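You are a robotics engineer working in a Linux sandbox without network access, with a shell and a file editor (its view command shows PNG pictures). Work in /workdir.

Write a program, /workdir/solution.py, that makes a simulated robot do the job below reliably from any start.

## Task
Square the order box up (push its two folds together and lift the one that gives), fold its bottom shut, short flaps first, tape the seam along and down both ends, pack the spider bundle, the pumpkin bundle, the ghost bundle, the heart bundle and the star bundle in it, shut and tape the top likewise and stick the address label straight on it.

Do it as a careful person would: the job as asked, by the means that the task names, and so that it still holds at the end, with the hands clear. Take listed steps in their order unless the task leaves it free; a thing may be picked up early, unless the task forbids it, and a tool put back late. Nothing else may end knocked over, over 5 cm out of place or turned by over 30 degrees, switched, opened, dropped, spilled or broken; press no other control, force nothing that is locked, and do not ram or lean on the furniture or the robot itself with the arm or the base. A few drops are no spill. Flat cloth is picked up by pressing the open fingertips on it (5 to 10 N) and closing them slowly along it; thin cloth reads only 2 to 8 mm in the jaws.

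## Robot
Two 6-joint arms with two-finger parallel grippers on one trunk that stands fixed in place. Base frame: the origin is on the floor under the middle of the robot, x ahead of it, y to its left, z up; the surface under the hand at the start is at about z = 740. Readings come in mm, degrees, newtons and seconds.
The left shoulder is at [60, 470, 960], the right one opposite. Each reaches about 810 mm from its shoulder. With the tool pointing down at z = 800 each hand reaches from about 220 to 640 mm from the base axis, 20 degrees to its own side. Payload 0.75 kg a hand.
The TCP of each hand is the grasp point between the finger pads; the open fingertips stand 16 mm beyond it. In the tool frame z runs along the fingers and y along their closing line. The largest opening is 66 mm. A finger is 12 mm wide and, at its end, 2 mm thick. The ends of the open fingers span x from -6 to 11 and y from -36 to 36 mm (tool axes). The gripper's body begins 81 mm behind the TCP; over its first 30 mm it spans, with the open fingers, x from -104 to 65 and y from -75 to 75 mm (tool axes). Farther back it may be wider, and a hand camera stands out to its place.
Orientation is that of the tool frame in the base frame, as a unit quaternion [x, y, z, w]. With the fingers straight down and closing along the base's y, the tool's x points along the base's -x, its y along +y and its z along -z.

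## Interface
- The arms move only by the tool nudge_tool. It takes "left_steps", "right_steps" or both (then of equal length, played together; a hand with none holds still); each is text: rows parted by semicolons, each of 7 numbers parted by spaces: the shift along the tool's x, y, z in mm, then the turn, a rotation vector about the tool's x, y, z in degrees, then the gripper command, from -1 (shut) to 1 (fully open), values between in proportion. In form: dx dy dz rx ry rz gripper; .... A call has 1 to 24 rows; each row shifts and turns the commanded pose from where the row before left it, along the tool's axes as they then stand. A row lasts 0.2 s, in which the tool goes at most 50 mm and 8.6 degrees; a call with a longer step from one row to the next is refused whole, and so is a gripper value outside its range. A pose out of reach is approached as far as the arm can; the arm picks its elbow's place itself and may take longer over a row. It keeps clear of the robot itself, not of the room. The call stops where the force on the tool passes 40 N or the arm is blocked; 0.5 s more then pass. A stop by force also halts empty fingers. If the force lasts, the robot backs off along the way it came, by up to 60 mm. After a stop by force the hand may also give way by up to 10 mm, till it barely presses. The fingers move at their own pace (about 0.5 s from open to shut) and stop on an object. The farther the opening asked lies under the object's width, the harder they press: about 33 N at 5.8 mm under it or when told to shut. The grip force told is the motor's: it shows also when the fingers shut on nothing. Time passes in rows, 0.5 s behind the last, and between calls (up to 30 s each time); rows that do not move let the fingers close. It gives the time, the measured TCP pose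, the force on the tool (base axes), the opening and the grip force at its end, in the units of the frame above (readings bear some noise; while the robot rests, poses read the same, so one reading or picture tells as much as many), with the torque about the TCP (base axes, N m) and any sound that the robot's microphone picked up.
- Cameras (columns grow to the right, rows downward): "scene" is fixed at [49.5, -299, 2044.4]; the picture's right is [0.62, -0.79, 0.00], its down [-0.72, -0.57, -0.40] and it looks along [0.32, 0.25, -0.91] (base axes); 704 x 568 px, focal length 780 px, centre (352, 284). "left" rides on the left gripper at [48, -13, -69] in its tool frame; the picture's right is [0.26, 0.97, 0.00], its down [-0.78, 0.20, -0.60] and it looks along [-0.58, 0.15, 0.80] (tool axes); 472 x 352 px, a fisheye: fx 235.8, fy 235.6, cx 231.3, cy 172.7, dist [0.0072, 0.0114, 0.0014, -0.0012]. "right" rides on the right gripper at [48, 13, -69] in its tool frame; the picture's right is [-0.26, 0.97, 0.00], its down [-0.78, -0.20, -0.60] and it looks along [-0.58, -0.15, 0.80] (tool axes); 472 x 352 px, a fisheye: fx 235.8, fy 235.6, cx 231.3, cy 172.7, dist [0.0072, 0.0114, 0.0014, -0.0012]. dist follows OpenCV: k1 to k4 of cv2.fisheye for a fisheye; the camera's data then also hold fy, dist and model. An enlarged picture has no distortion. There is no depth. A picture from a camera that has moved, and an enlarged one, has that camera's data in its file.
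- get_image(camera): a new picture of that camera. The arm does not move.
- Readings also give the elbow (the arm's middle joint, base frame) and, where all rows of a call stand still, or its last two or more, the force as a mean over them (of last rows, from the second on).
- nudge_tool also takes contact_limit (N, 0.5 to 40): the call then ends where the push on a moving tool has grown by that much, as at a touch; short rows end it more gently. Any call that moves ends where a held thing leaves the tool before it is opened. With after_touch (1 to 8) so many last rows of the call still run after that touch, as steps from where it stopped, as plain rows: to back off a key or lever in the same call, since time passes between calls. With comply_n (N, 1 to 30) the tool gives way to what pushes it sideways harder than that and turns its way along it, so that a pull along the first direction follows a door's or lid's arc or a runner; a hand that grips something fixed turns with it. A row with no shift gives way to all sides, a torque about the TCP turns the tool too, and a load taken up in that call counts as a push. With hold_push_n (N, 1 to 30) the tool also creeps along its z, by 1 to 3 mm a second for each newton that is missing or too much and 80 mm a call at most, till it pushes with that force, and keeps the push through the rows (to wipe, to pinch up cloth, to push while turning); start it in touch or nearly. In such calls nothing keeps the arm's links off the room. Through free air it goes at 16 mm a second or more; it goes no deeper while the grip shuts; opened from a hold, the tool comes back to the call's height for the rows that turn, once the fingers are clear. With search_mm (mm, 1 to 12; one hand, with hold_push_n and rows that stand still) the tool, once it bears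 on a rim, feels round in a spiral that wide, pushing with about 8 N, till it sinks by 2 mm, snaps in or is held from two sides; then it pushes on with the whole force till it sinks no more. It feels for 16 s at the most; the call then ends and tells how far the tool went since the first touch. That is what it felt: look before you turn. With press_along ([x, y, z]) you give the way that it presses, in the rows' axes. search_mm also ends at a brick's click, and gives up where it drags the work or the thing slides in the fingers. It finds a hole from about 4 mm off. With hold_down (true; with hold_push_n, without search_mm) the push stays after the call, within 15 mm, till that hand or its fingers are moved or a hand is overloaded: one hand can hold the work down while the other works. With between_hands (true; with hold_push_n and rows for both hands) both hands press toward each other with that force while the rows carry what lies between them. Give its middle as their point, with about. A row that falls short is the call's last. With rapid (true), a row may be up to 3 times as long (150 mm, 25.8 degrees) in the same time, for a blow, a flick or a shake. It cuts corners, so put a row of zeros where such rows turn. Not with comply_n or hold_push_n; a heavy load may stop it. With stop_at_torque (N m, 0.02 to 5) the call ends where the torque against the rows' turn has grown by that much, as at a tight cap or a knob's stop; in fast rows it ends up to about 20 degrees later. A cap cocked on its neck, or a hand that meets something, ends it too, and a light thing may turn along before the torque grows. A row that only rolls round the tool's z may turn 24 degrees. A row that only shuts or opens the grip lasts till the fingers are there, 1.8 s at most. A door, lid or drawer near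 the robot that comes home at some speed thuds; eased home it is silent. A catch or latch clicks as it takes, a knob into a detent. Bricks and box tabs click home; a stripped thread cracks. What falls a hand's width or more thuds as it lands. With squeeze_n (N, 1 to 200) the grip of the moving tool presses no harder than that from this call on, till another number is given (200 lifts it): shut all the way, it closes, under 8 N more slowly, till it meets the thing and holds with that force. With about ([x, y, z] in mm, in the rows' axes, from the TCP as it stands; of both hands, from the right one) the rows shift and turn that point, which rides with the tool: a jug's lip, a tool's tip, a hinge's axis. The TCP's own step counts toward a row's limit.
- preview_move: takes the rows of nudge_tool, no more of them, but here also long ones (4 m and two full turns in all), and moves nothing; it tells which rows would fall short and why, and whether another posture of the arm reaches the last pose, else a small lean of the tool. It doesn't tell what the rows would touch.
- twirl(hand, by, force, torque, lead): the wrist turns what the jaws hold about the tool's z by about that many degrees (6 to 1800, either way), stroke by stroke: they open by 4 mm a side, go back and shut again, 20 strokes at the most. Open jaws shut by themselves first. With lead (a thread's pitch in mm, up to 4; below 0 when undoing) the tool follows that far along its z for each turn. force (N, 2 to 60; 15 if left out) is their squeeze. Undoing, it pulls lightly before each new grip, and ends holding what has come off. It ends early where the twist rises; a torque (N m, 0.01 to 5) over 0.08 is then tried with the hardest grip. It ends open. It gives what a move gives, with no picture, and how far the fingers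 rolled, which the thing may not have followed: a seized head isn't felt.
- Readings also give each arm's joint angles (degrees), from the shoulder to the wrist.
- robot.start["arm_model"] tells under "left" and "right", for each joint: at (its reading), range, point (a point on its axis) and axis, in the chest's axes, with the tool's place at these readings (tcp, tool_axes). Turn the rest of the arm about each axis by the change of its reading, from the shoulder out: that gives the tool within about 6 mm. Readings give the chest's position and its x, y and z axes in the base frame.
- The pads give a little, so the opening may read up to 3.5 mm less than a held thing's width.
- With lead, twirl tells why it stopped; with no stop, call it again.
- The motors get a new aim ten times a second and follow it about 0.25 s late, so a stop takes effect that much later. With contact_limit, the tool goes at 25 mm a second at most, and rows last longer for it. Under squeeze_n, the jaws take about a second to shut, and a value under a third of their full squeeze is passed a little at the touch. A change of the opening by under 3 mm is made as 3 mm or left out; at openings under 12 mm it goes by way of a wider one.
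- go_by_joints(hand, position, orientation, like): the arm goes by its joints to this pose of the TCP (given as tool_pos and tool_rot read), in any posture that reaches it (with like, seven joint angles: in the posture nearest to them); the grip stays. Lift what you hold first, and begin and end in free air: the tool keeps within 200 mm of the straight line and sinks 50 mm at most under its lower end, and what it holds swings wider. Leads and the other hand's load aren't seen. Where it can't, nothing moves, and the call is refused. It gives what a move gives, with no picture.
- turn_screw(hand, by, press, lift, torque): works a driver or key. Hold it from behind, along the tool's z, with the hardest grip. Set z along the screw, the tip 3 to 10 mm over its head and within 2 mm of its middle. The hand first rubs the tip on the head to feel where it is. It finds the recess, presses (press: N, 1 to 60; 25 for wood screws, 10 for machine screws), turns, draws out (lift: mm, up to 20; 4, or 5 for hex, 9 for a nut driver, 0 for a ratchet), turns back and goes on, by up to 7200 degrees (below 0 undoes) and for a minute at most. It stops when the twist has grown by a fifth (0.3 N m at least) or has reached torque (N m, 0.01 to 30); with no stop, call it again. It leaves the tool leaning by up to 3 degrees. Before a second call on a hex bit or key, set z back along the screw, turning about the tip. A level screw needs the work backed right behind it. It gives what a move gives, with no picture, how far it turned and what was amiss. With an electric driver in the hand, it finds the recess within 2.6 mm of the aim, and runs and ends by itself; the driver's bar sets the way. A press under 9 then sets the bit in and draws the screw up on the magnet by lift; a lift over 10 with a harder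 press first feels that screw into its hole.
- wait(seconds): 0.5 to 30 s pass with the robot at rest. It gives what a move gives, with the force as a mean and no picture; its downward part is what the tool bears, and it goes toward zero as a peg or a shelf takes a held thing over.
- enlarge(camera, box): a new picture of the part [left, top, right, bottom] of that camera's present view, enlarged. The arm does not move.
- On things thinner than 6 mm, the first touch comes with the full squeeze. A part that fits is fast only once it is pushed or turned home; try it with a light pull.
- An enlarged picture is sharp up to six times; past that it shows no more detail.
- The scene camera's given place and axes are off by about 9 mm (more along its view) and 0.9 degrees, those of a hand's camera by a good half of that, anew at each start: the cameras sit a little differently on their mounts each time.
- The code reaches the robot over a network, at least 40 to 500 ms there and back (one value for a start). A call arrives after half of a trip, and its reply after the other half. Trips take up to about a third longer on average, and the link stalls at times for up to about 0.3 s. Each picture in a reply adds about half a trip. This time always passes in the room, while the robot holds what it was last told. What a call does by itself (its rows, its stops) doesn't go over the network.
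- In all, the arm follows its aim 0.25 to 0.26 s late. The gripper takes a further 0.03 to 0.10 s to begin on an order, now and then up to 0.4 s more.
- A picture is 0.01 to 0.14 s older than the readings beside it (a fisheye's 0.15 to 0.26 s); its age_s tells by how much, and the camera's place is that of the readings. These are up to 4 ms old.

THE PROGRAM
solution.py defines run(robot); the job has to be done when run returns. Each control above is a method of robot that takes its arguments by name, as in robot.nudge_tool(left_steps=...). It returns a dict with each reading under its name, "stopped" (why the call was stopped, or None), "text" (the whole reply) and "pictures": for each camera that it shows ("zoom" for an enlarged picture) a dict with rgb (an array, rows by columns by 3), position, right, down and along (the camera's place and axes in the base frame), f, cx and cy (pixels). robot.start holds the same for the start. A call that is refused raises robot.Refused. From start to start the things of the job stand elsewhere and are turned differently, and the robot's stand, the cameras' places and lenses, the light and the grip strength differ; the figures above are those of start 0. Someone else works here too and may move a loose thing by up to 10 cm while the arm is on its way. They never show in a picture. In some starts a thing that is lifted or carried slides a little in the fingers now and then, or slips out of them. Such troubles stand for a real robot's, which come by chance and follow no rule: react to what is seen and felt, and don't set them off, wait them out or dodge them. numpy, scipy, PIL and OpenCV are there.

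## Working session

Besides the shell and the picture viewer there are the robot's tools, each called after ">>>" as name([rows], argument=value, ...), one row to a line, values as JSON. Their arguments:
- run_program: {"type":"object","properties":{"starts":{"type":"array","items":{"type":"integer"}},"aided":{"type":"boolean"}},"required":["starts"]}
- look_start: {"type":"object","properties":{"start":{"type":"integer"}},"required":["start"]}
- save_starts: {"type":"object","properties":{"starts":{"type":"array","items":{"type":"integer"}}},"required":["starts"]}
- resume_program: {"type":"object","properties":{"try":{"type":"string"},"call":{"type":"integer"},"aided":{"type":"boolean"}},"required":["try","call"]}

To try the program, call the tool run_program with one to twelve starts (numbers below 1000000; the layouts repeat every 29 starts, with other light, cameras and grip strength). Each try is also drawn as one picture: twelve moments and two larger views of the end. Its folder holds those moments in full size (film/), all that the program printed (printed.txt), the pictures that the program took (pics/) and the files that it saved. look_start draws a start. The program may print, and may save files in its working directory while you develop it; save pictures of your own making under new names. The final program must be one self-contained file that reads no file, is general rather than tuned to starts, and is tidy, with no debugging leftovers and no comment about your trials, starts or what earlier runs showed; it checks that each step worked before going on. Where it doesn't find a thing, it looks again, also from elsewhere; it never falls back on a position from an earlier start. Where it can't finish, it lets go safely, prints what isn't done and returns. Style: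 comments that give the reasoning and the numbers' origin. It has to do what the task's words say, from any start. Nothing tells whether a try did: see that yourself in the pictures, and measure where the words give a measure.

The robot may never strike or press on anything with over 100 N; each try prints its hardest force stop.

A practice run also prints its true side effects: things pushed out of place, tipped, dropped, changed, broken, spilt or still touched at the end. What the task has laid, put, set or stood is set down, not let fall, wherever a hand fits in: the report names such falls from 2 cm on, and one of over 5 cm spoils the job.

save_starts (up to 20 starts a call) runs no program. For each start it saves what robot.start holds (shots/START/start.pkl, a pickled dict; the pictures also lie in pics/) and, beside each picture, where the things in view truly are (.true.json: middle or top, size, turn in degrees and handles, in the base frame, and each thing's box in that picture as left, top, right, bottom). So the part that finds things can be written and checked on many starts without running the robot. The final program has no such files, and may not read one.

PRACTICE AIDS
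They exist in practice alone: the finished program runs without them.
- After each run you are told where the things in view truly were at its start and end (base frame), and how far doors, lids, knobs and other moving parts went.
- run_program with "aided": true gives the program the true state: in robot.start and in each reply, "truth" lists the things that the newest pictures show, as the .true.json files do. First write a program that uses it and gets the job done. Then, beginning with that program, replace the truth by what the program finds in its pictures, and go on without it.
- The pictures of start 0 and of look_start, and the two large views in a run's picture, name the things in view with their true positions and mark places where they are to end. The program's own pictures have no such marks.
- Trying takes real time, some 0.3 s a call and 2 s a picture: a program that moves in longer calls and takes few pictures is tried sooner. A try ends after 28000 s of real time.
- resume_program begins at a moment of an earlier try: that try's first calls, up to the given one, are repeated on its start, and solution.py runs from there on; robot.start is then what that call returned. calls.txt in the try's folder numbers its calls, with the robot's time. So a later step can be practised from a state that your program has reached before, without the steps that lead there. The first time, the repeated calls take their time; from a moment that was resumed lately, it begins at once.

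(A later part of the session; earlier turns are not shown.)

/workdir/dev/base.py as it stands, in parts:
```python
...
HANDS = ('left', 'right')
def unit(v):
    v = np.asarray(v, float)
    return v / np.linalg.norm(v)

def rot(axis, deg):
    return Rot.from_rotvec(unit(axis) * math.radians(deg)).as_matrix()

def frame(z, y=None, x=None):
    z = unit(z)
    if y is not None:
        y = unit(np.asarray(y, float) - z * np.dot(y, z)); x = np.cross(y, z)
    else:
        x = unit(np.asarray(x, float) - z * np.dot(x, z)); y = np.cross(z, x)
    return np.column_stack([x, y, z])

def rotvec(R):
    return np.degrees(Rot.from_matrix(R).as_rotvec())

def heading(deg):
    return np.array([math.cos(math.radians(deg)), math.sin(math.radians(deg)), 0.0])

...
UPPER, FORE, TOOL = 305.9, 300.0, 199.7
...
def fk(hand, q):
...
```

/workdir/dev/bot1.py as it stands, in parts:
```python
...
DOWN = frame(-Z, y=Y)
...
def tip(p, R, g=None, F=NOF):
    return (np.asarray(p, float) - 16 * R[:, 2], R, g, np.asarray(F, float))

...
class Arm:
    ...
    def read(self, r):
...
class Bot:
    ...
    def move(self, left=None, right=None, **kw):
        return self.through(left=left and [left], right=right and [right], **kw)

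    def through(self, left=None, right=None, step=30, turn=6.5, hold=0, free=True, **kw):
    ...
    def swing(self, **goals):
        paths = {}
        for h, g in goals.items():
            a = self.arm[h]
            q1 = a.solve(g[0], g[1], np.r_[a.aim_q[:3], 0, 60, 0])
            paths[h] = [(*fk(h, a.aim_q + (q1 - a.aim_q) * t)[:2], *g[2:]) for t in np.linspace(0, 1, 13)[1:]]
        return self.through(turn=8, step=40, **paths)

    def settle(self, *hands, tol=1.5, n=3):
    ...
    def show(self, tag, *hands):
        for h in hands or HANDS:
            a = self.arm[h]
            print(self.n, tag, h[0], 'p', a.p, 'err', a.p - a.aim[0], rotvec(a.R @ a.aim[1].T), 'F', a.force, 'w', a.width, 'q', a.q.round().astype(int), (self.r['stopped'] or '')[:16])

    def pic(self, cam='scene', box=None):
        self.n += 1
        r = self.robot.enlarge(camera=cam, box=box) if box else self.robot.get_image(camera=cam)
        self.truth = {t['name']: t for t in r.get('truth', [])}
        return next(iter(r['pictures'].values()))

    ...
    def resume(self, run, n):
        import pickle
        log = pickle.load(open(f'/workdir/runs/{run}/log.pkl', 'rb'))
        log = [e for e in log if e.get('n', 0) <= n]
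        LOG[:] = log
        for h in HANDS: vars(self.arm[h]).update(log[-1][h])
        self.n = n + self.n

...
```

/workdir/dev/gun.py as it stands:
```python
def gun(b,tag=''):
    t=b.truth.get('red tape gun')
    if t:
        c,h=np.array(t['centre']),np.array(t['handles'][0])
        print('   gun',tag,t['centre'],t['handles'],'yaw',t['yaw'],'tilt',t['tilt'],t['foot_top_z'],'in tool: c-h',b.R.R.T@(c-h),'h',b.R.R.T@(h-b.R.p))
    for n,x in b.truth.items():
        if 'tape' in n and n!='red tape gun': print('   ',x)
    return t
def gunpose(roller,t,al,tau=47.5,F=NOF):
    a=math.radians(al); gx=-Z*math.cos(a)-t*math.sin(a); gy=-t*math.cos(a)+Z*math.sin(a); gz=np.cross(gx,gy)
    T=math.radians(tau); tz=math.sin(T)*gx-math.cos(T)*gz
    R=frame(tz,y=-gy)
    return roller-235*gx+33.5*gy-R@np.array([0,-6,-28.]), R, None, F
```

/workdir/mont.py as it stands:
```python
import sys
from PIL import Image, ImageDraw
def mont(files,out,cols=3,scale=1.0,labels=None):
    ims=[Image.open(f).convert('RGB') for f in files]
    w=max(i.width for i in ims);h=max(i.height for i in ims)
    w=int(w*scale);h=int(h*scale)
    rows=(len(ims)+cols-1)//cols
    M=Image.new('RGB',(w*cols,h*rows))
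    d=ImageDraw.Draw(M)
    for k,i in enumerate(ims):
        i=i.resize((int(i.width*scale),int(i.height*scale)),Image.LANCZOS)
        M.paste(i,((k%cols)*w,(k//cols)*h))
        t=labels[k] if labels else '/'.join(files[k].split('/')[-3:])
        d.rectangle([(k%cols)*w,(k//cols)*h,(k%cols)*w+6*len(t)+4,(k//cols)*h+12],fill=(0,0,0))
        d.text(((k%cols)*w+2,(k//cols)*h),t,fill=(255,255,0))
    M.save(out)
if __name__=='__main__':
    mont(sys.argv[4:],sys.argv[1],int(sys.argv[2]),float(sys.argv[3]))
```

View /workdir/v/b.png

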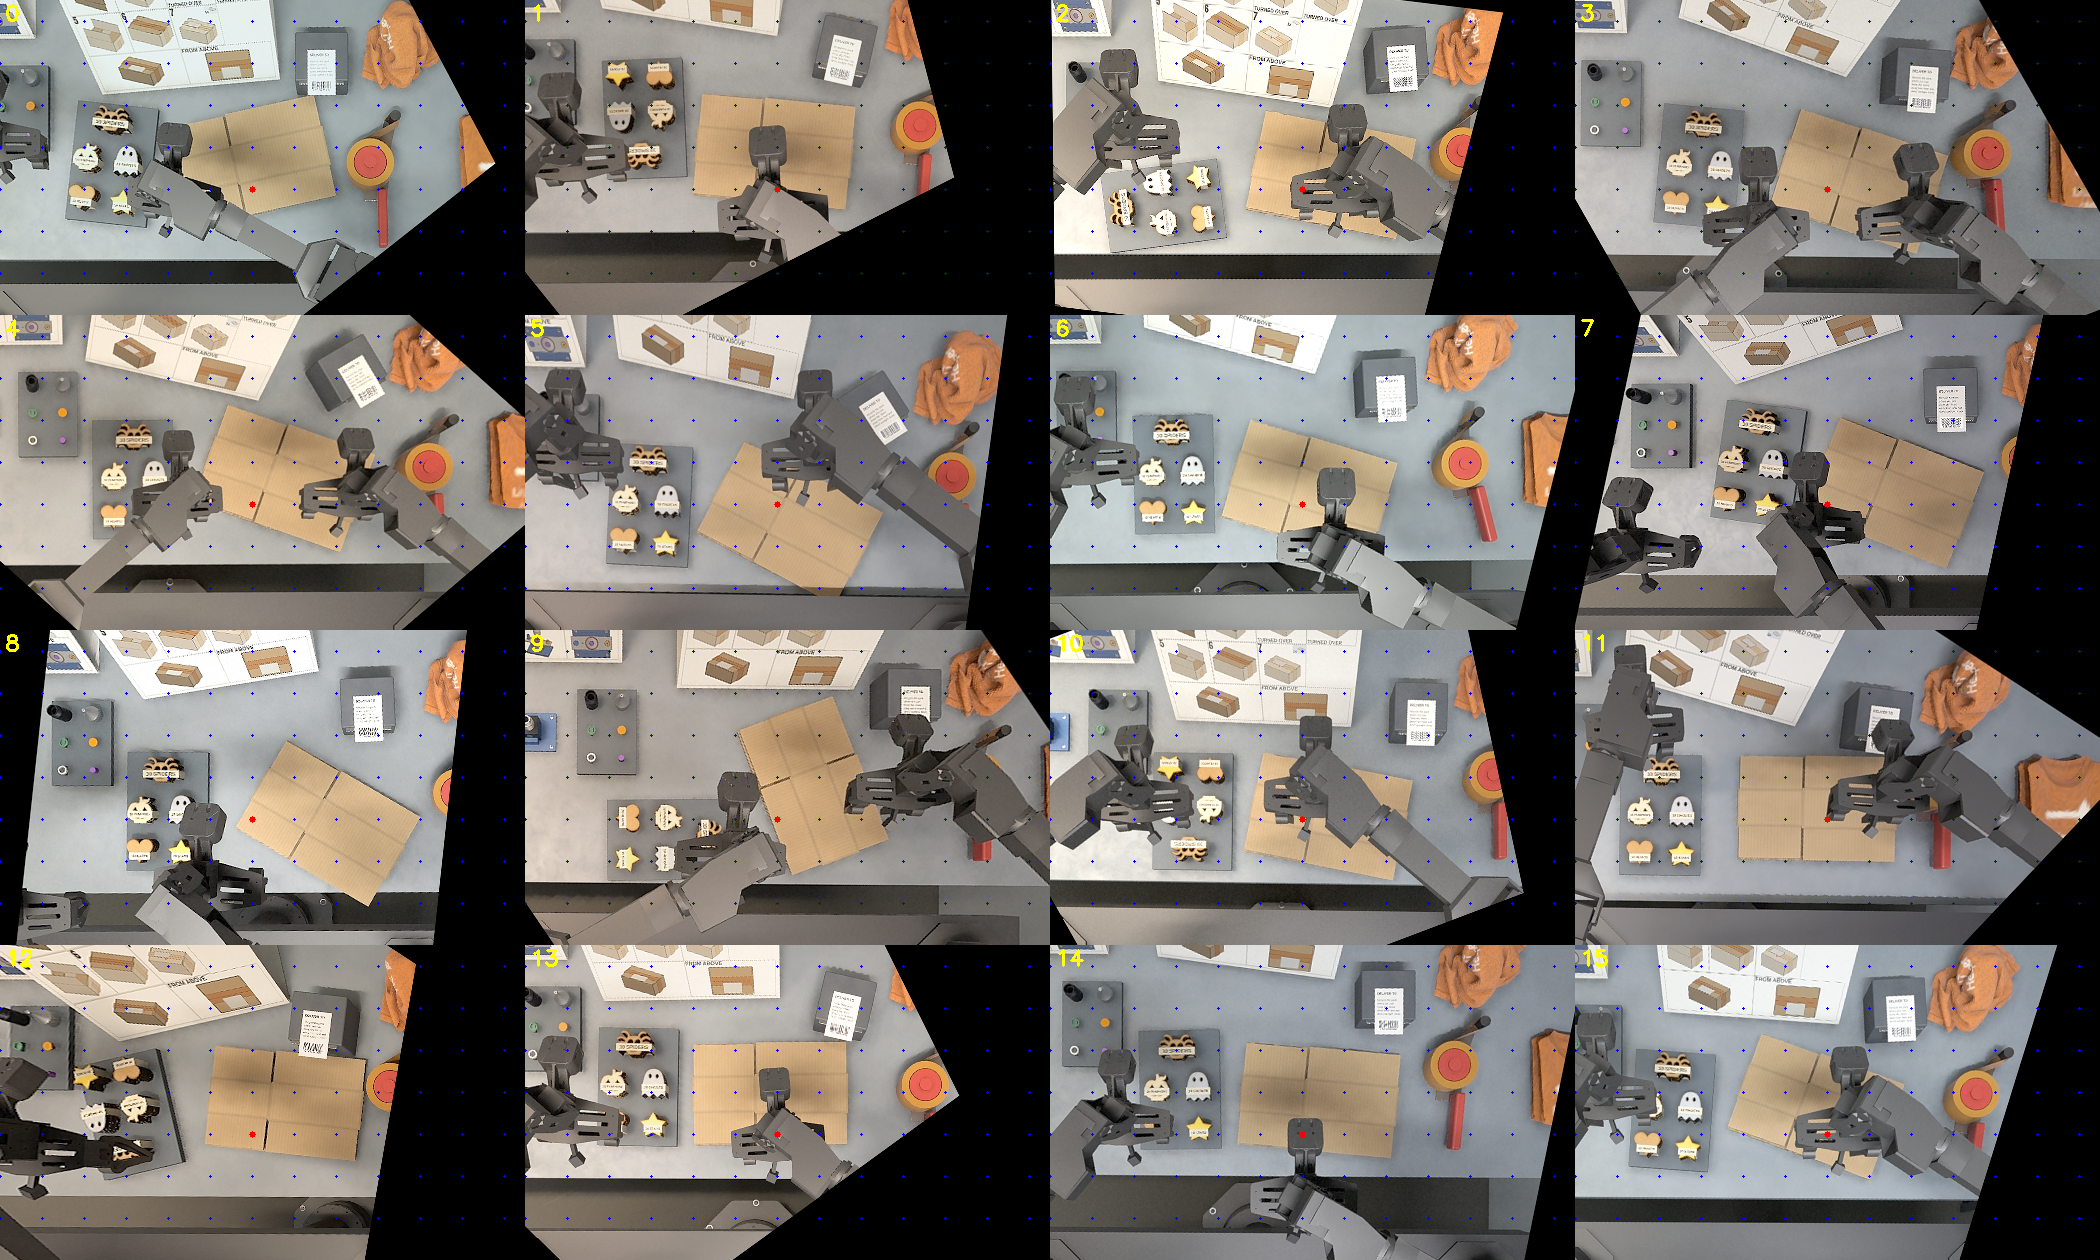

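View /workdir/v/a.png

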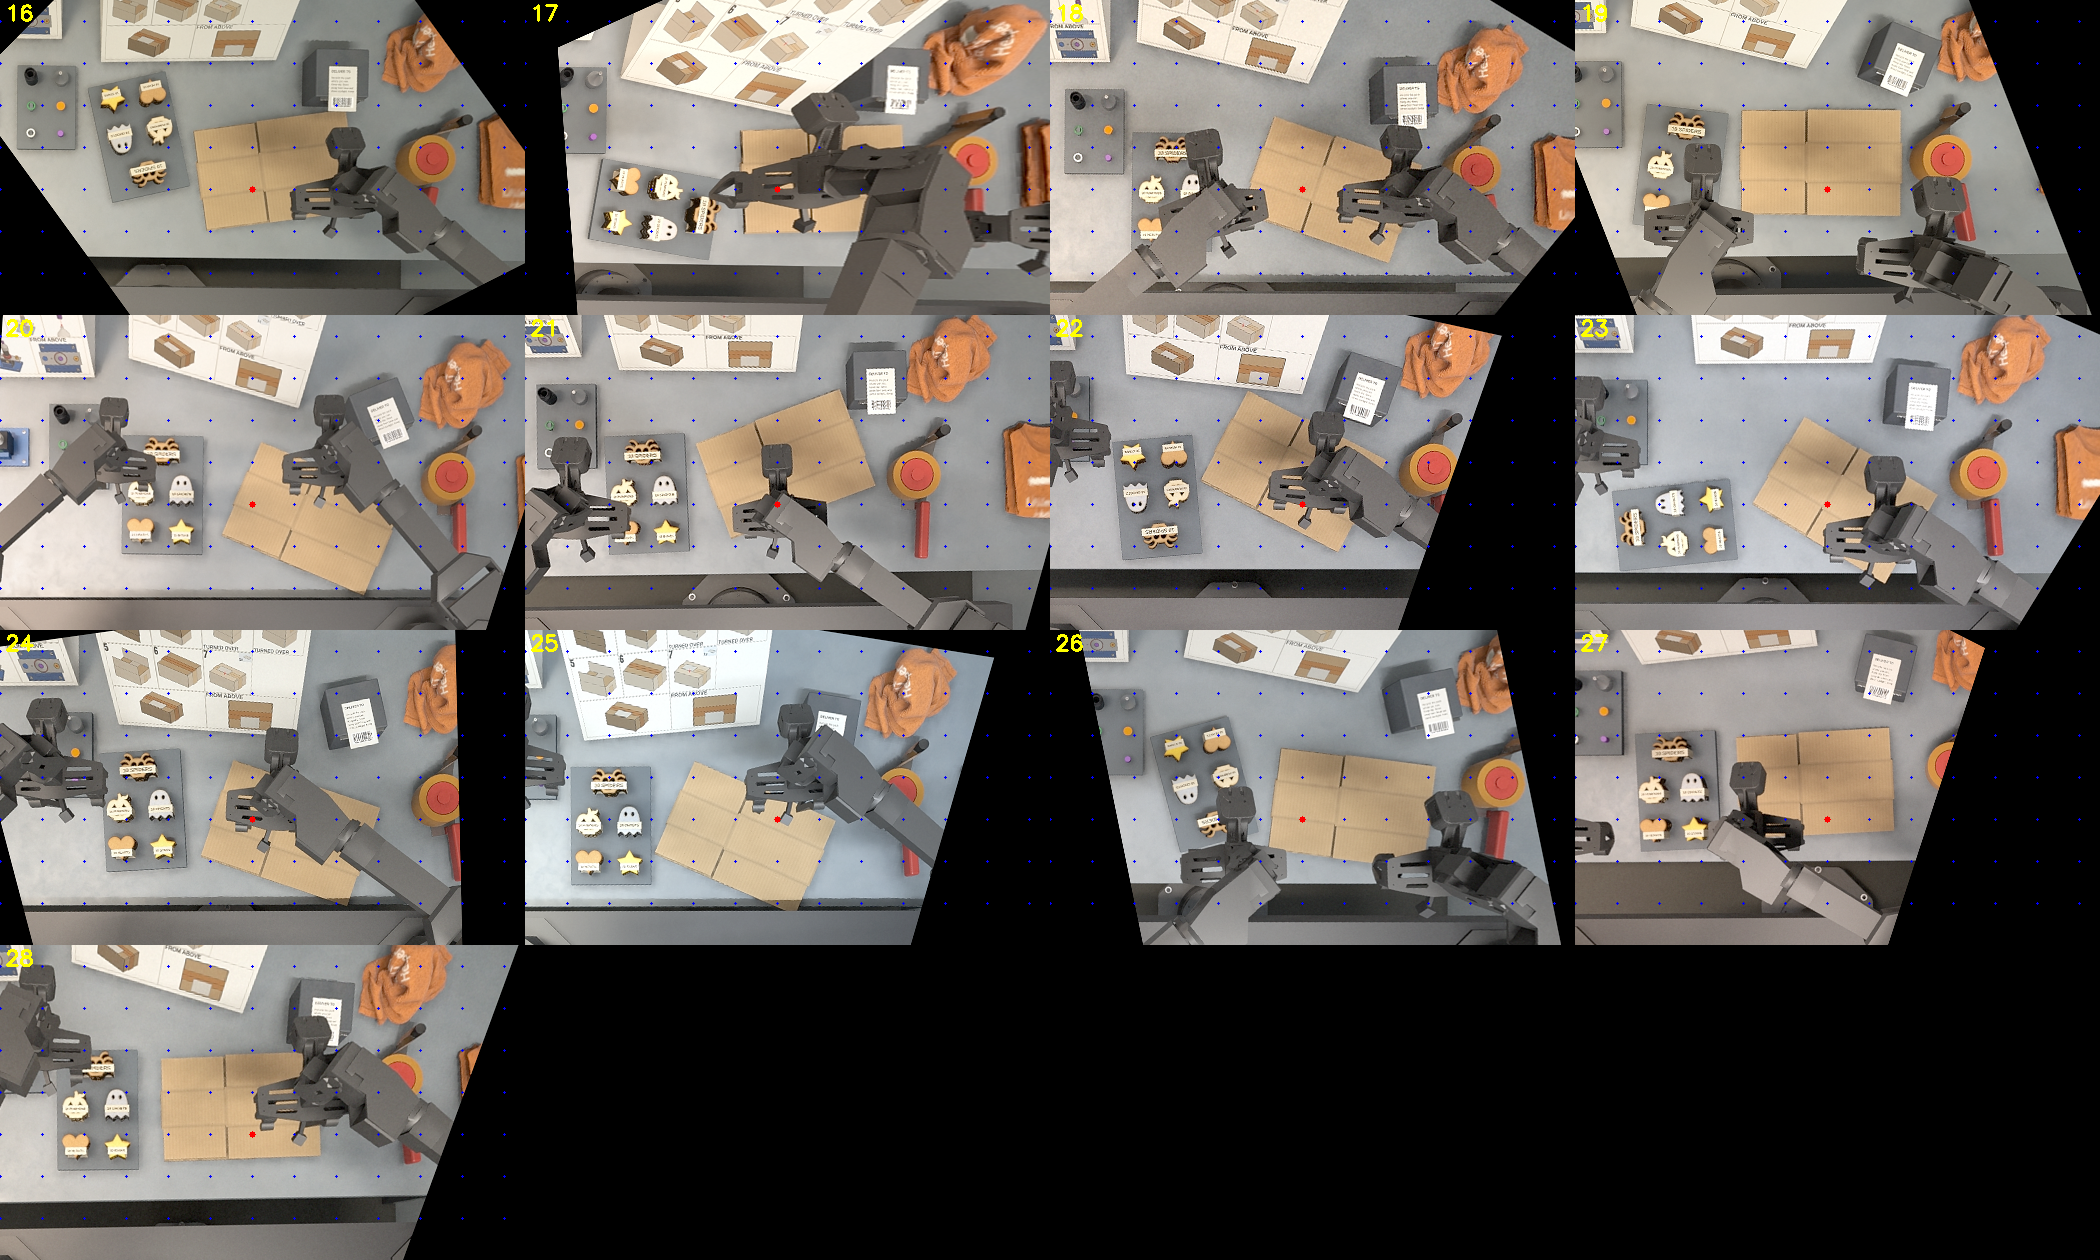

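```bash
cd /workdir && cat > dev/p1.py <<'EOF'
def main(robot):
    b=Bot(robot)
    def prev(h,poses):
        p0,R0=b.arm[h].cmd; rows=[]
        for p,R in poses:
            rows.append(' '.join('%.3f' % v for v in (*(R0.T @ (p - p0)), *rotvec(R0.T @ R), 1))); p0,R0=p,R
        return robot.preview_move(**{h+'_steps':'; '.join(rows)})
    b.move(left=([380,400,1030],DOWN))
    first=True
    for y in (0,-150,-300):
      for z in (800,860,920):
        for name,R in (('down',DOWN),('fwd45',frame([1,0,-1],y=Y)),('left45',frame([0,1,-1],x=-Z)),('left0',frame([0,1,0],x=-Z))):
            poses=[(np.array([x,y,z],float),R) for x in range(440,100,-15)]
            r=prev('right',poses)
            if first: print(r['text']); first=False
            m=re.search(r'row (\d+)[^;]*body',r['text'])
            if m:
                p=poses[int(m.group(1))-1][0]; print(y,z,name,'tcp',p,'wrist',p-TOOL*R[:,2])
            else: print(y,z,name,r['text'][:150])
EOF
cat dev/base.py dev/bot1.py dev/p1.py > solution.py; python3 - <<'EOF'
exec(open('/workdir/dev/base.py').read())
for q in ([78,35,116,-124,55,81],[72,35,132,-118,71,90]): print(fk('right',np.array(q,float)))
EOF
```

```text
(array([297.1,  -7. , 853.1]), array([[ 0.5, -0.4,  0.8],
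       [-0.8,  0.1,  0.5],
       [-0.3, -0.9, -0.3]]), array([ 106. , -253.6, 1171.3]), array([ 136.2, -111.3,  908.9]))
(array([ 339. , -150.9,  835.6]), array([[ 0.2, -0.3,  1. ],
       [-1. ,  0.1,  0.2],
       [-0.2, -1. , -0.2]]), array([ 128.4, -259.6, 1171.3]), array([ 149.2, -195.4,  879. ]))
```

>>> run_program(starts=[2], aided=true)

```text
start 2: the program ran to its end; ended at 12 s after 37 calls; force stops 0; side effects: none; picture: runs/020_start2/film.png
truly, at the start (base frame, mm): order box middle [449.0, -92.0, 742.0], turned -102.0 degrees; spider bundle middle [346.0, 327.0, 769.0], turned 8.0 degrees; order box inside top [410.0, -84.0, 818.0], turned -102.0 degrees; pumpkin bundle middle [311.0, 230.0, 769.0], turned 8.0 degrees; ghost bundle middle [404.0, 242.0, 769.0], turned 8.0 degrees; heart bundle middle [323.0, 136.0, 769.0], turned 8.0 degrees; star bundle middle [417.0, 148.0, 769.0], turned 8.0 degrees; address label middle [649.0, -312.0, 815.0], turned -86.0 degrees; order picking board middle [358.0, 233.0, 747.0], turned 8.0 degrees; order box front bottom flap middle [367.0, -75.0, 742.0], turned to 0.0 degrees (shut 90.0, open 0.0); order box left bottom flap middle [377.0, -42.0, 748.0], turned to 0.0 degrees (shut 90.0, open 0.0); order box back bottom flap middle [336.0, -222.0, 751.0], turned to 0.0 degrees (shut 90.0, open 0.0); order box left wall middle [456.0, -58.0, 748.0], turned to 2.0 degrees (shut 90.0, open 0.0); dust cap middle [535.0, 360.0, 760.0], turned -90.0 degrees; order box back wall middle [418.0, -239.0, 751.0], turned to 178.0 degrees (shut 90.0, open 0.0); spacer ring middle [535.0, 430.0, 764.0], turned -90.0 degrees
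truly, at the end (base frame, mm): order box middle [449.0, -92.0, 742.0], turned -102.0 degrees; spider bundle middle [346.0, 327.0, 769.0], turned 8.0 degrees; order box inside top [410.0, -84.0, 818.0], turned -102.0 degrees; pumpkin bundle middle [311.0, 230.0, 769.0], turned 8.0 degrees; ghost bundle middle [404.0, 242.0, 769.0], turned 8.0 degrees; heart bundle middle [323.0, 136.0, 769.0], turned 8.0 degrees; star bundle middle [417.0, 148.0, 769.0], turned 8.0 degrees; address label middle [649.0, -312.0, 815.0], turned -86.0 degrees; spacer ring middle [535.0, 430.0, 764.0], turned -90.0 degrees; dust cap middle [535.0, 360.0, 760.0], turned -90.0 degrees; order picking board middle [358.0, 233.0, 747.0], turned 8.0 degrees; order box front bottom flap middle [367.0, -75.0, 742.0], turned to 0.0 degrees (shut 90.0, open 0.0); order box left bottom flap middle [377.0, -42.0, 748.0], turned to 0.0 degrees (shut 90.0, open 0.0); order box back bottom flap middle [336.0, -222.0, 751.0], turned to 0.0 degrees (shut 90.0, open 0.0); seal ring middle [600.0, 430.0, 763.0], turned -90.0 degrees; focus lens middle [600.0, 360.0, 763.0], turned -90.0 degrees
truly, parts that move: order box front bottom flap turns from 90 (shut) to 0 (open) degrees: 0 at the start, 0 to 0 on the way, 0 at the end; order box left bottom flap turns from 90 (shut) to 0 (open) degrees: 0 at the start, 0 to 0 on the way, 0 at the end; order box back bottom flap turns from 90 (shut) to 0 (open) degrees: 0 at the start, 0 to 0 on the way, 0 at the end; order box left wall turns from 90 (shut) to 0 (open) degrees: 2 at the start, 2 to 2 on the way, 2 at the end; order box back wall turns from 90 (shut) to 0 (open) degrees: 178 at the start, 178 to 178 on the way, 178 at the end
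.] wrist [ 245.  -199.7  800. ]
0 860 down right hand would fall short: row 1 (row 1: joint 2 at its end (1 is at the shoulder); short by 8.0 mm and 0.0 degrees; another posture of the arm reac
0 860 fwd45 every row is in reach
0 860 left45 every row is in reach
0 860 left0 tcp [230.   0. 860.] wrist [ 230.  -199.7  860. ]
0 920 down right hand would fall short: row 1, 2 (row 1: the arm is stretched; short by 33.0 mm and 0.0 degrees; another posture of the arm reaches the last pose
0 920 fwd45 every row is in reach
0 920 left45 every row is in reach
0 920 left0 every row is in reach
-150 800 down tcp [ 185. -150.  800.] wrist [ 185.  -150.   999.7]
-150 800 fwd45 tcp [ 275. -150.  800.] wrist [ 133.8 -150.   941.2]
-150 800 left45 tcp [ 230. -150.  800.] wrist [ 230.  -291.2  941.2]
-150 800 left0 right hand would fall short: row 9, 10, 11, 12, 13, 14, 15, 16, 17, 18, 19, 20, 21, 22, 23 (row 9: joint 6 at its end (1 is at the shoulder); short by
-150 860 down every row is in reach
-150 860 fwd45 every row is in reach
-150 860 left45 every row is in reach
-150 860 left0 right hand would fall short: row 12, 13, 14, 15, 16, 17, 18, 19, 20, 21, 22, 23 (row 12: joint 6 at its end (1 is at the shoulder); short by 9.0 mm an
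-150 920 down every row is in reach
-150 920 fwd45 every row is in reach
-150 920 left45 every row is in reach
-150 920 left0 right hand would fall short: row 18, 19, 20, 21, 22, 23 (row 18: joint 6 at its end (1 is at the shoulder); short by 17.0 mm and 0.0 degrees; another 
-300 800 down tcp [ 185. -300.  800.] wrist [ 185.  -300.   999.7]
-300 800 fwd45 tcp [ 275. -300.  800.] wrist [ 133.8 -300.   941.2]
-300 800 left45 tcp [ 230. -300.  800.] wrist [ 230.  -441.2  941.2]
-300 800 left0 right hand would fall short: row 8, 9, 10, 11, 12, 13, 14, 15, 16, 17, 18, 19, 20, 21, 22, 23 (row 8: joint 6 at its end (1 is at the shoulder); short
-300 860 down every row is in reach
-300 860 fwd45 tcp [ 110. -300.  860.] wrist [ -31.2 -300.  1001.2]
-300 860 left45 tcp [ 170. -300.  860.] wrist [ 170.  -441.2 1001.2]
-300 860 left0 right hand would fall short: row 10, 11, 12, 13, 14, 15, 16, 17, 18, 19, 20, 21, 22, 23 (row 10: joint 6 at its end (1 is at the shoulder); short by 8
-300 920 down every row is in reach
-300 920 fwd45 every row is in reach
-300 920 left45 every row is in reach
-300 920 left0 right hand would fall short: row 15, 16, 17, 18, 19, 20, 21, 22, 23 (row 15: joint 6 at its end (1 is at the shoulder); short by 9.0 mm and 0.0 degree
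```

```bash
cd /workdir
cat > dev/tb.py <<'EOF'
def box_pose(b):
    A,B=[],[]
    wall={'front':[0,0,-76.75],'back':[0,0,76.75],'left':[-111.75,0,0],'right':[111.75,0,0]}
    for n,t in b.truth.items():
        s=n.split()
        if n=='order box': A.append(wall['front']); B.append(t['centre'])
        elif n.startswith('order box') and s[-1]=='wall': A.append(wall[s[2]]); B.append(t['centre'])
        elif n.startswith('order box') and s[-1]=='flap':
            A.append(np.array(wall[s[2]])+[0,45 if s[3]=='top' else -45,0]); B.append(t['pivot'])
    A,B=np.array(A,float),np.array(B,float)
    R=Rot.align_vectors(B-B.mean(0),A-A.mean(0))[0].as_matrix()
    c=B.mean(0)-R@A.mean(0)
    print('    box c',c,'yaw %.1f'%math.degrees(math.atan2(R[1,0],R[0,0])),'w',(R[:,1]*100),'res %.1f'%np.abs(c+A@R.T-B).max(), ' '.join('%s=%.0f'%(''.join(w[0] for w in n.split()[2:3 if 'wall' in n else 4]),t['now']) for n,t in sorted(b.truth.items()) if n.startswith('order box') and 'now' in t))
    return c,R
def look(b):
    b.pic('scene'); return box_pose(b)
def pinch(c,u,phi,F=0,gap=0,beta=42,grip=0.7):
    out={}
    for h,s in (('left',-1),('right',1)):
        down=rot(u,phi)@-Z
        z=-s*u*math.cos(math.radians(beta))+down*math.sin(math.radians(beta))
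        R=frame(z,x=down)
        out[h]=tip(c+s*u*(113.5+4+gap),R,grip,F=-s*u*F)
    return out
def both(poses):
    return {h:[p[h] for p in poses] for h in HANDS}
EOF
cat > dev/t1.py <<'EOF'
def main(robot):
    b=Bot(robot); b.resume('012_start2',44)
    c,R=look(b); u=unit(R[:,0]*[1,1,0]); v=np.cross(Z,u)
    # rot(u,+a) takes v to Z; Q1 takes -v to Z, so it turns by -90; the hand starts at phi=+50
    off=25*Z
    ph=50
    b.move(left=(b.L.p+60*Z,b.L.aim[1]),right=(b.R.p+60*Z,b.R.aim[1]))
    b.swing(**pinch(c+off+120*Z,u,ph,gap=30))
    b.move(**pinch(c+off,u,ph,gap=20)); b.settle(*HANDS); b.show('pre')
    b.move(**pinch(c+off,u,ph),step=5,free=False); b.move(**pinch(c+off,u,ph,F=10),free=False); b.show('pinch'); look(b)
    u1=heading(-85); c1=np.array([420,-100,860.])
    path=[]
    for k in range(10):
        t=k/9; a=-90*t; uu=unit(u+(u1-u)*t)
        cc=c+(c1-c)*t; cc[2]=740+120*abs(math.sin(math.radians(a)))+78.5*math.cos(math.radians(a))+20
        path.append(pinch(cc+rot(uu,a)@off,uu,ph+a,F=10))
    b.through(**both(path[:1]),step=8,free=False); b.show('lift'); look(b)
    b.through(**both(path[1:5]),step=12,turn=4,free=False); b.show('half'); look(b)
    b.through(**both(path[5:]),step=12,turn=4,free=False); b.show('turned'); look(b)
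    p=c1+rot(u1,-90)@off
    b.move(**pinch(p-2*Z,u1,ph-90,F=10),step=5,free=False); b.show('down'); look(b)
    b.move(**pinch(p-2*Z,u1,ph-90),free=False); b.move(**pinch(p,u1,ph-90,gap=25),step=8,free=False); b.show('off'); look(b)
EOF
cat dev/base.py dev/bot1.py dev/gun.py dev/tb.py dev/t1.py > solution.py
```

```text
(no output)
```

>>> resume_program(try="012_start2", call=44, aided=true)

```text
start 2: the program ran to its end; ended at 99 s after 21 calls; force stops 0; side effects: order carton back is still touched; picture: runs/021_start2/film.png
truly, at the start (base frame, mm): order box middle [449.0, -92.0, 742.0], turned -102.0 degrees; spider bundle middle [346.0, 327.0, 769.0], turned 8.0 degrees; order box inside top [410.0, -84.0, 818.0], turned -102.0 degrees; pumpkin bundle middle [311.0, 230.0, 769.0], turned 8.0 degrees; ghost bundle middle [404.0, 242.0, 769.0], turned 8.0 degrees; heart bundle middle [323.0, 136.0, 769.0], turned 8.0 degrees; star bundle middle [417.0, 148.0, 769.0], turned 8.0 degrees; address label middle [649.0, -312.0, 815.0], turned -86.0 degrees; order picking board middle [358.0, 233.0, 747.0], turned 8.0 degrees; order box front bottom flap middle [367.0, -75.0, 742.0], turned to 0.0 degrees (shut 90.0, open 0.0); order box left bottom flap middle [377.0, -42.0, 748.0], turned to 0.0 degrees (shut 90.0, open 0.0); order box back bottom flap middle [336.0, -222.0, 751.0], turned to 0.0 degrees (shut 90.0, open 0.0); order box left wall middle [456.0, -58.0, 748.0], turned to 2.0 degrees (shut 90.0, open 0.0); dust cap middle [535.0, 360.0, 760.0], turned -90.0 degrees; order box back wall middle [418.0, -239.0, 751.0], turned to 178.0 degrees (shut 90.0, open 0.0); spacer ring middle [535.0, 430.0, 764.0], turned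 -90.0 degrees
truly, at the end (base frame, mm): order box middle [461.0, -54.0, 742.0], turned -93.0 degrees; spider bundle middle [346.0, 327.0, 769.0], turned 8.0 degrees; order box inside top [421.0, -52.0, 818.0], turned -93.0 degrees; pumpkin bundle middle [311.0, 230.0, 769.0], turned 8.0 degrees; ghost bundle middle [404.0, 242.0, 769.0], turned 8.0 degrees; heart bundle middle [323.0, 136.0, 769.0], turned 8.0 degrees; star bundle middle [417.0, 148.0, 769.0], turned 8.0 degrees; address label middle [649.0, -312.0, 815.0], turned -86.0 degrees; order box back wall middle [454.0, -178.0, 829.0], turned to 146.2 degrees (shut 90.0, open 0.0); order box right wall middle [451.0, -227.0, 784.0], turned to 33.8 degrees (shut 90.0, open 0.0); order box right top flap middle [531.0, -232.0, 784.0], turned to -0.0 degrees (shut 90.0, open 0.0); order box back top flap middle [538.0, -183.0, 829.0], turned to 0.0 degrees (shut 90.0, open 0.0); order box left wall middle [464.0, -5.0, 787.0], turned to 33.8 degrees (shut 90.0, open 0.0); order box left bottom flap middle [384.0, -1.0, 787.0], turned to 0.6 degrees (shut 90.0, open 0.0); order box right bottom flap middle [371.0, -223.0, 784.0], turned to -0.0 degrees (shut 90.0, open 0.0); order box back bottom flap middle [370.0, -174.0, 829.0], turned to -0.4 degrees (shut 90.0, open 0.0)
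truly, parts that move: order box front bottom flap turns from 90 (shut) to 0 (open) degrees: 0 at the start, 0 to 0.1 on the way, 0.1 at the end; order box left bottom flap turns from 90 (shut) to 0 (open) degrees: 0 at the start, 0 to 5.2 on the way, 0.6 at the end; order box back bottom flap turns from 90 (shut) to 0 (open) degrees: 0 at the start, -0.5 to 0 on the way, -0.4 at the end; order box left wall turns from 90 (shut) to 0 (open) degrees: 2 at the start, 2 to 135 on the way, 33.8 at the end; order box back wall turns from 90 (shut) to 0 (open) degrees: 178 at the start, 45 to 178 on the way, 146.2 at the end; order box right wall turns from 90 (shut) to 0 (open) degrees: 75 at the start, 33.8 to 135 on the way, 33.8 at the end; order box left top flap turns from 90 (shut) to 0 (open) degrees: 0 at the start, 0 to 0 on the way, 0 at the end; order box right top flap turns from 90 (shut) to 0 (open) degrees: -0 at the start, -0 to -0 on the way, -0 at the end
.5 -2.5] [ 0.1  0.4 -0.1] F [ 1.1  0.  -2.8] w 56.0 q [ 38  40  96 -62 -32 -14] 
51 pre r p [ 408.5 -264.3  851. ] err [-0.2 -0.3 -0.2] [ 0.1  0.2 -0.2] F [ 3.4  0.6 -3.4] w 56.2 q [ 22  18 146 -23 -50 -51] 
53 pinch l p [461.7 -11.  863. ] err [-13.  -17.8  11.8] [-1.9 -0.4 -2.2] F [-2.8  4.4  1.5] w 56.0 q [ 42  41  92 -61 -31 -14] 
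53 pinch r p [ 414.9 -235.4  853. ] err [1.5 9.2 1.8] [ 0.4 -0.8  1.2] F [-1.7 -2.1  0.9] w 56.2 q [ 27  20 143 -20 -49 -52] 
    box c [ 473.9 -133.7  848.6] yaw -90.4 w [100.   -0.9  -1. ] res 29.4 bb=-0 bt=0 b=119 fb=0 lb=1 lt=0 l=61 rb=-0 rt=-0 r=61
55 lift l p [456.6 -11.8 875.5] err [-18.1 -18.6   5.1] [-1.8  0.  -3.2] F [ 4.6 -2.4 -2.9] w 56.0 q [ 42  39  93 -65 -31 -10] 
55 lift r p [ 413.  -233.8  876.4] err [-0.4 10.8  6. ] [ 1.  -1.3  1.7] F [ 2.6  0.8 -4.3] w 56.2 q [ 27  15 143 -21 -45 -50] 
    box c [ 471.7 -130.8  851.9] yaw -91.5 w [100.   -2.8  -0.9] res 31.4 bb=-0 bt=0 b=121 fb=0 lb=1 lt=0 l=59 rb=-0 rt=-0 r=59
57 half l p [450.8   1.2 936.2] err [-13.3 -14.7   9.2] [-1.2 -0.1 -1.6] F [-5.2  4.3  0.5] w 56.0 q [  39   34   77 -126  -45   86] 
57 half r p [ 433.9 -230.2  929.7] err [-5.9 11.5  2.7] [0.9 0.4 1.6] F [-4.5 -0.6  0.2] w 56.2 q [  15   11  117 -114  -48   59] 
    box c [ 465.4 -106.8  816.1] yaw -95.7 w [ 99.5 -10.    1.2] res 18.4 bb=-0 bt=0 b=106 lb=1 l=74 rb=-0 rt=-0 r=74
59 turned l p [436.3  17.6 899. ] err [ -4.2 -14.1  10.8] [-1.4 -1.1  0.2] F [ 0.1 -0.3  1.9] w 56.0 q [  33   47   67 -115  -71  120] 
59 turned r p [ 459.6 -214.3  888.5] err [-3.4 11.8  0.3] [0.4 0.1 0.6] F [-6.  -1.6  2.1] w 56.0 q [  13   44   75 -127  -92  102] 
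    box c [ 460.5 -121.   798.8] yaw -94.5 w [99.6 -8.5  3.1] res 43.5 bb=-0 bt=0 b=131 lb=1 l=49 rb=-0 rt=-0 r=49
61 down l p [436.7  18.5 876.5] err [ -3.8 -13.2  10.3] [-1.5 -0.9  0.1] F [ 1.3 -1.3  1. ] w 56.0 q [  33   49   67 -114  -70  117] 
61 down r p [ 456.3 -214.4  863.9] err [-6.7 11.7 -2.3] [0.4 0.7 1. ] F [-2.8 -1.9  1.7] w 56.0 q [  13   46   76 -127  -91  100] 
    box c [ 458.1 -124.3  784.2] yaw -94.0 w [99.6 -7.9  4.1] res 52.9 bb=-0 bt=0 b=144 lb=1 l=36 rb=-0 rt=-0 r=36
64 off l p [436.6  55.1 865.1] err [-1.7 -1.5 -3.1] [-0.2  0.3 -0. ] F [ 6.1 -3.3 -2.6] w 56.0 q [  30   47   73 -115  -71  114] 
64 off r p [ 463.3 -251.8  859.6] err [-1.9 -0.8 -8.6] [-0.3  0.8  0.2] F [ 3.3  1.3 -2.2] w 56.0 q [   9   46   77 -130  -93   98] 
    box c [ 457.9 -126.5  781.6] yaw -93.5 w [99.7 -7.1  4.2] res 54.6 bb=-0 bt=0 b=146 lb=1 l=34 rb=-0 rt=-0 r=34
```

```bash
cd /workdir && head -8 runs/021_start2/printed.txt; python3 mont.py v/a.png 3 0.9 $(ls runs/021_start2/pics/0*.png | head -3) $(ls runs/021_start2/film/*.png | sed -n '7,9p')
```

```text
    box c [ 452.  -120.8  819.3] yaw -103.7 w [ 97.2 -23.7  -0.1] res 6.1 bb=-0 bt=0 b=96 fb=0 l=84 rb=-0 rt=-0 r=84
51 pre l p [477.9  26.7 848.7] err [-1.6  0.5 -2.5] [ 0.1  0.4 -0.1] F [ 1.1  0.  -2.8] w 56.0 q [ 38  40  96 -62 -32 -14] 
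51 pre r p [ 408.5 -264.3  851. ] err [-0.2 -0.3 -0.2] [ 0.1  0.2 -0.2] F [ 3.4  0.6 -3.4] w 56.2 q [ 22  18 146 -23 -50 -51] 
53 pinch l p [461.7 -11.  863. ] err [-13.  -17.8  11.8] [-1.9 -0.4 -2.2] F [-2.8  4.4  1.5] w 56.0 q [ 42  41  92 -61 -31 -14] 
53 pinch r p [ 414.9 -235.4  853. ] err [1.5 9.2 1.8] [ 0.4 -0.8  1.2] F [-1.7 -2.1  0.9] w 56.2 q [ 27  20 143 -20 -49 -52] 
    box c [ 473.9 -133.7  848.6] yaw -90.4 w [100.   -0.9  -1. ] res 29.4 bb=-0 bt=0 b=119 fb=0 lb=1 lt=0 l=61 rb=-0 rt=-0 r=61
55 lift l p [456.6 -11.8 875.5] err [-18.1 -18.6   5.1] [-1.8  0.  -3.2] F [ 4.6 -2.4 -2.9] w 56.0 q [ 42  39  93 -65 -31 -10] 
55 lift r p [ 413.  -233.8  876.4] err [-0.4 10.8  6. ] [ 1.  -1.3  1.7] F [ 2.6  0.8 -4.3] w 56.2 q [ 27  15 143 -21 -45 -50] 
```

View /workdir/v/a.png

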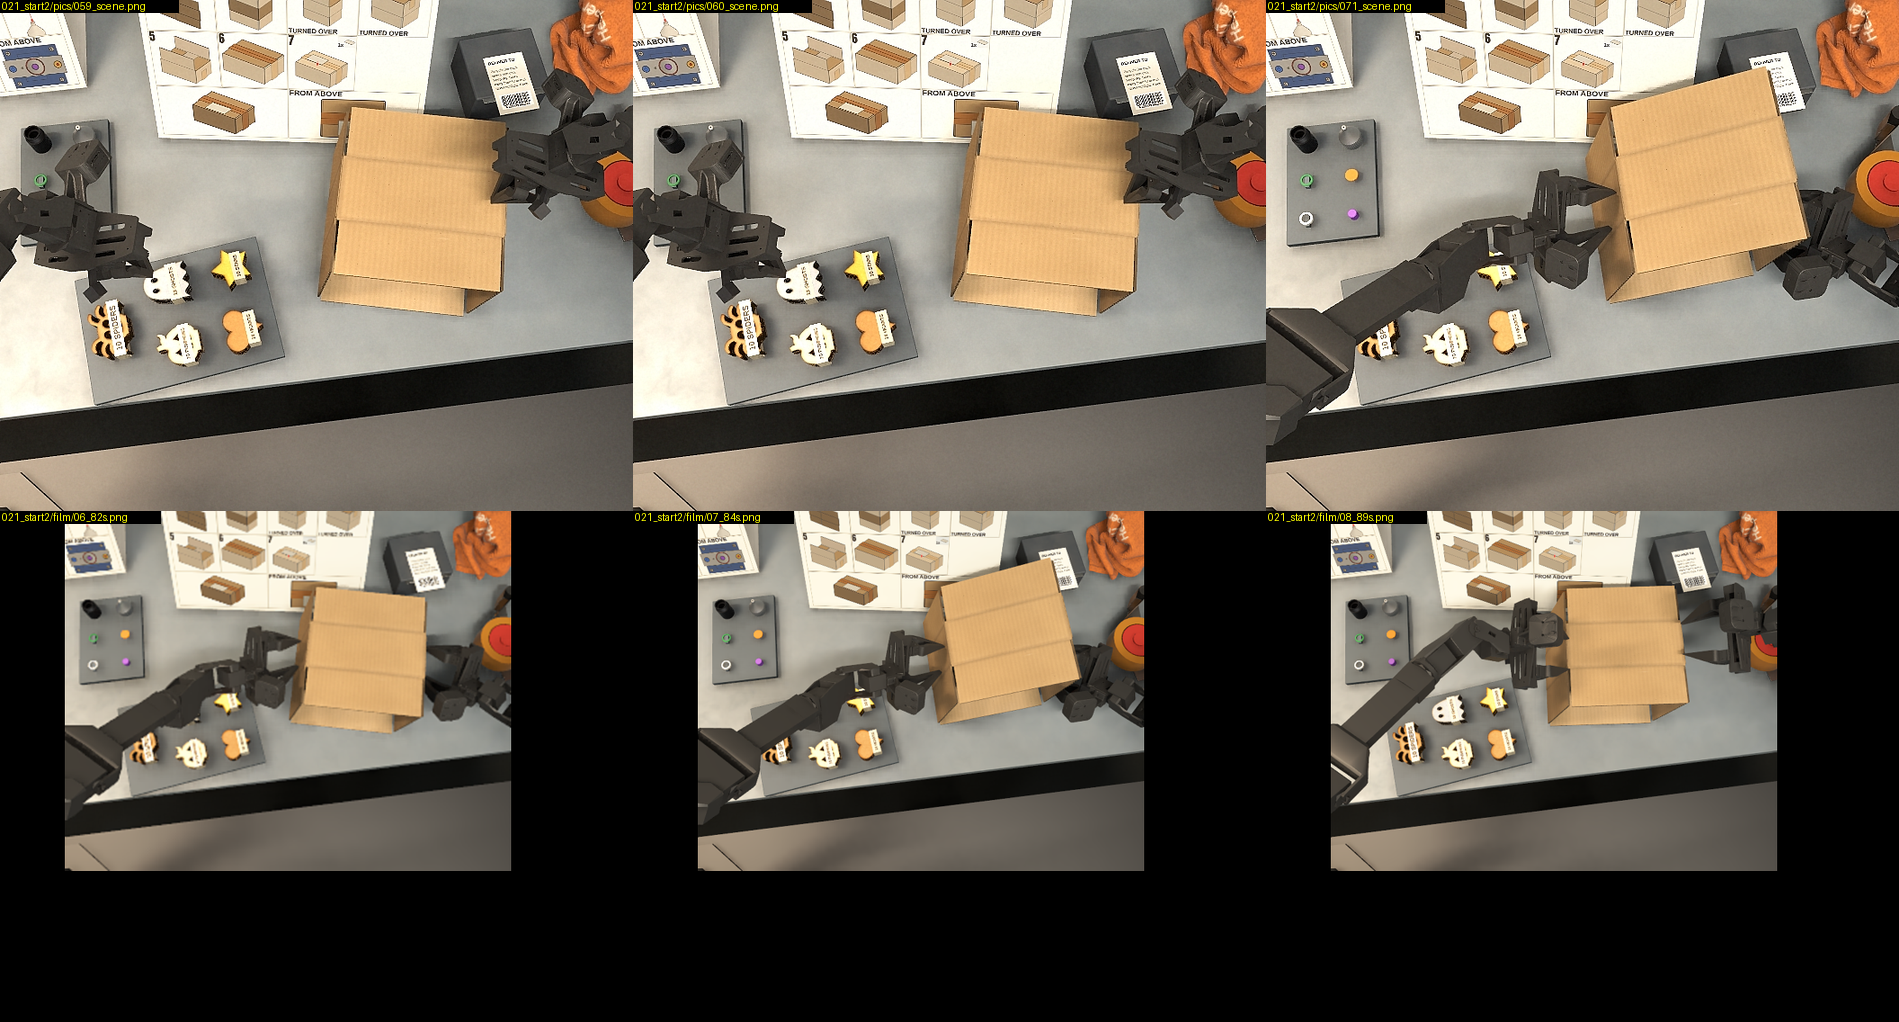

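```bash
cd /workdir
cat > dev/t1.py <<'EOF'
def main(robot):
    b=Bot(robot); b.resume('012_start2',44)
    c,R=look(b); u=unit(R[:,0]*[1,1,0]); v=np.cross(Z,u)
    def hold(c,u,a,depth=30,tilt=12,g=None):
        Q=rot(u,a); v=np.cross(Z,u)
        return tip(c+Q@(-(120-depth)*v+76.75*Z),Q@frame(rot(u,-tilt)@v,x=u),g)
    b.move(right=(b.R.p+80*Z,b.R.aim[1]))
    b.swing(right=hold(c+100*Z,u,0,-25,g=0.6))
    b.move(right=hold(c+10*Z,u,0,-20)); b.settle('right'); b.show('pre','right'); b.pic('right')
    b.move(right=hold(c,u,0),step=10); b.move(right=hold(c,u,0,g=-1),hold=4,free=False); b.show('grip','right'); look(b); b.pic('right')
    u1=heading(-52); c1=np.array([400,-125,860.])
    path=[]
    for k in range(10):
        t=k/9; a=-90*t; uu=unit(u+(u1-u)*t)
        cc=c+(c1-c)*t; cc[2]=740+120*abs(math.sin(math.radians(a)))+78.5*math.cos(math.radians(a))+40
        path.append(hold(cc,uu,a,tilt=12-20*t))
    b.through(right=path[:1],step=8); b.show('lift','right'); look(b)
    b.through(right=path[1:5],step=12,turn=4); b.show('half','right'); look(b)
    b.through(right=path[5:],step=12,turn=4); b.show('turned','right'); look(b)
    b.move(right=hold(c1,u1,-90,tilt=-8),step=5,free=False); b.show('down','right'); look(b)
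    b.move(right=hold(c1,u1,-90,tilt=-8,g=0.6),hold=3,free=False);  look(b)
    b.move(right=hold(c1-10*np.cross(Z,u1),u1,-90,-15,tilt=-10),step=10); b.show('off','right'); look(b)
EOF
cat dev/base.py dev/bot1.py dev/gun.py dev/tb.py dev/t1.py > solution.py
cat > dev/dry.py <<'EOF'
# kinematic dry run of solution.py (no physics): catches unreachable poses early
EOF
```

```text
(no output)
```

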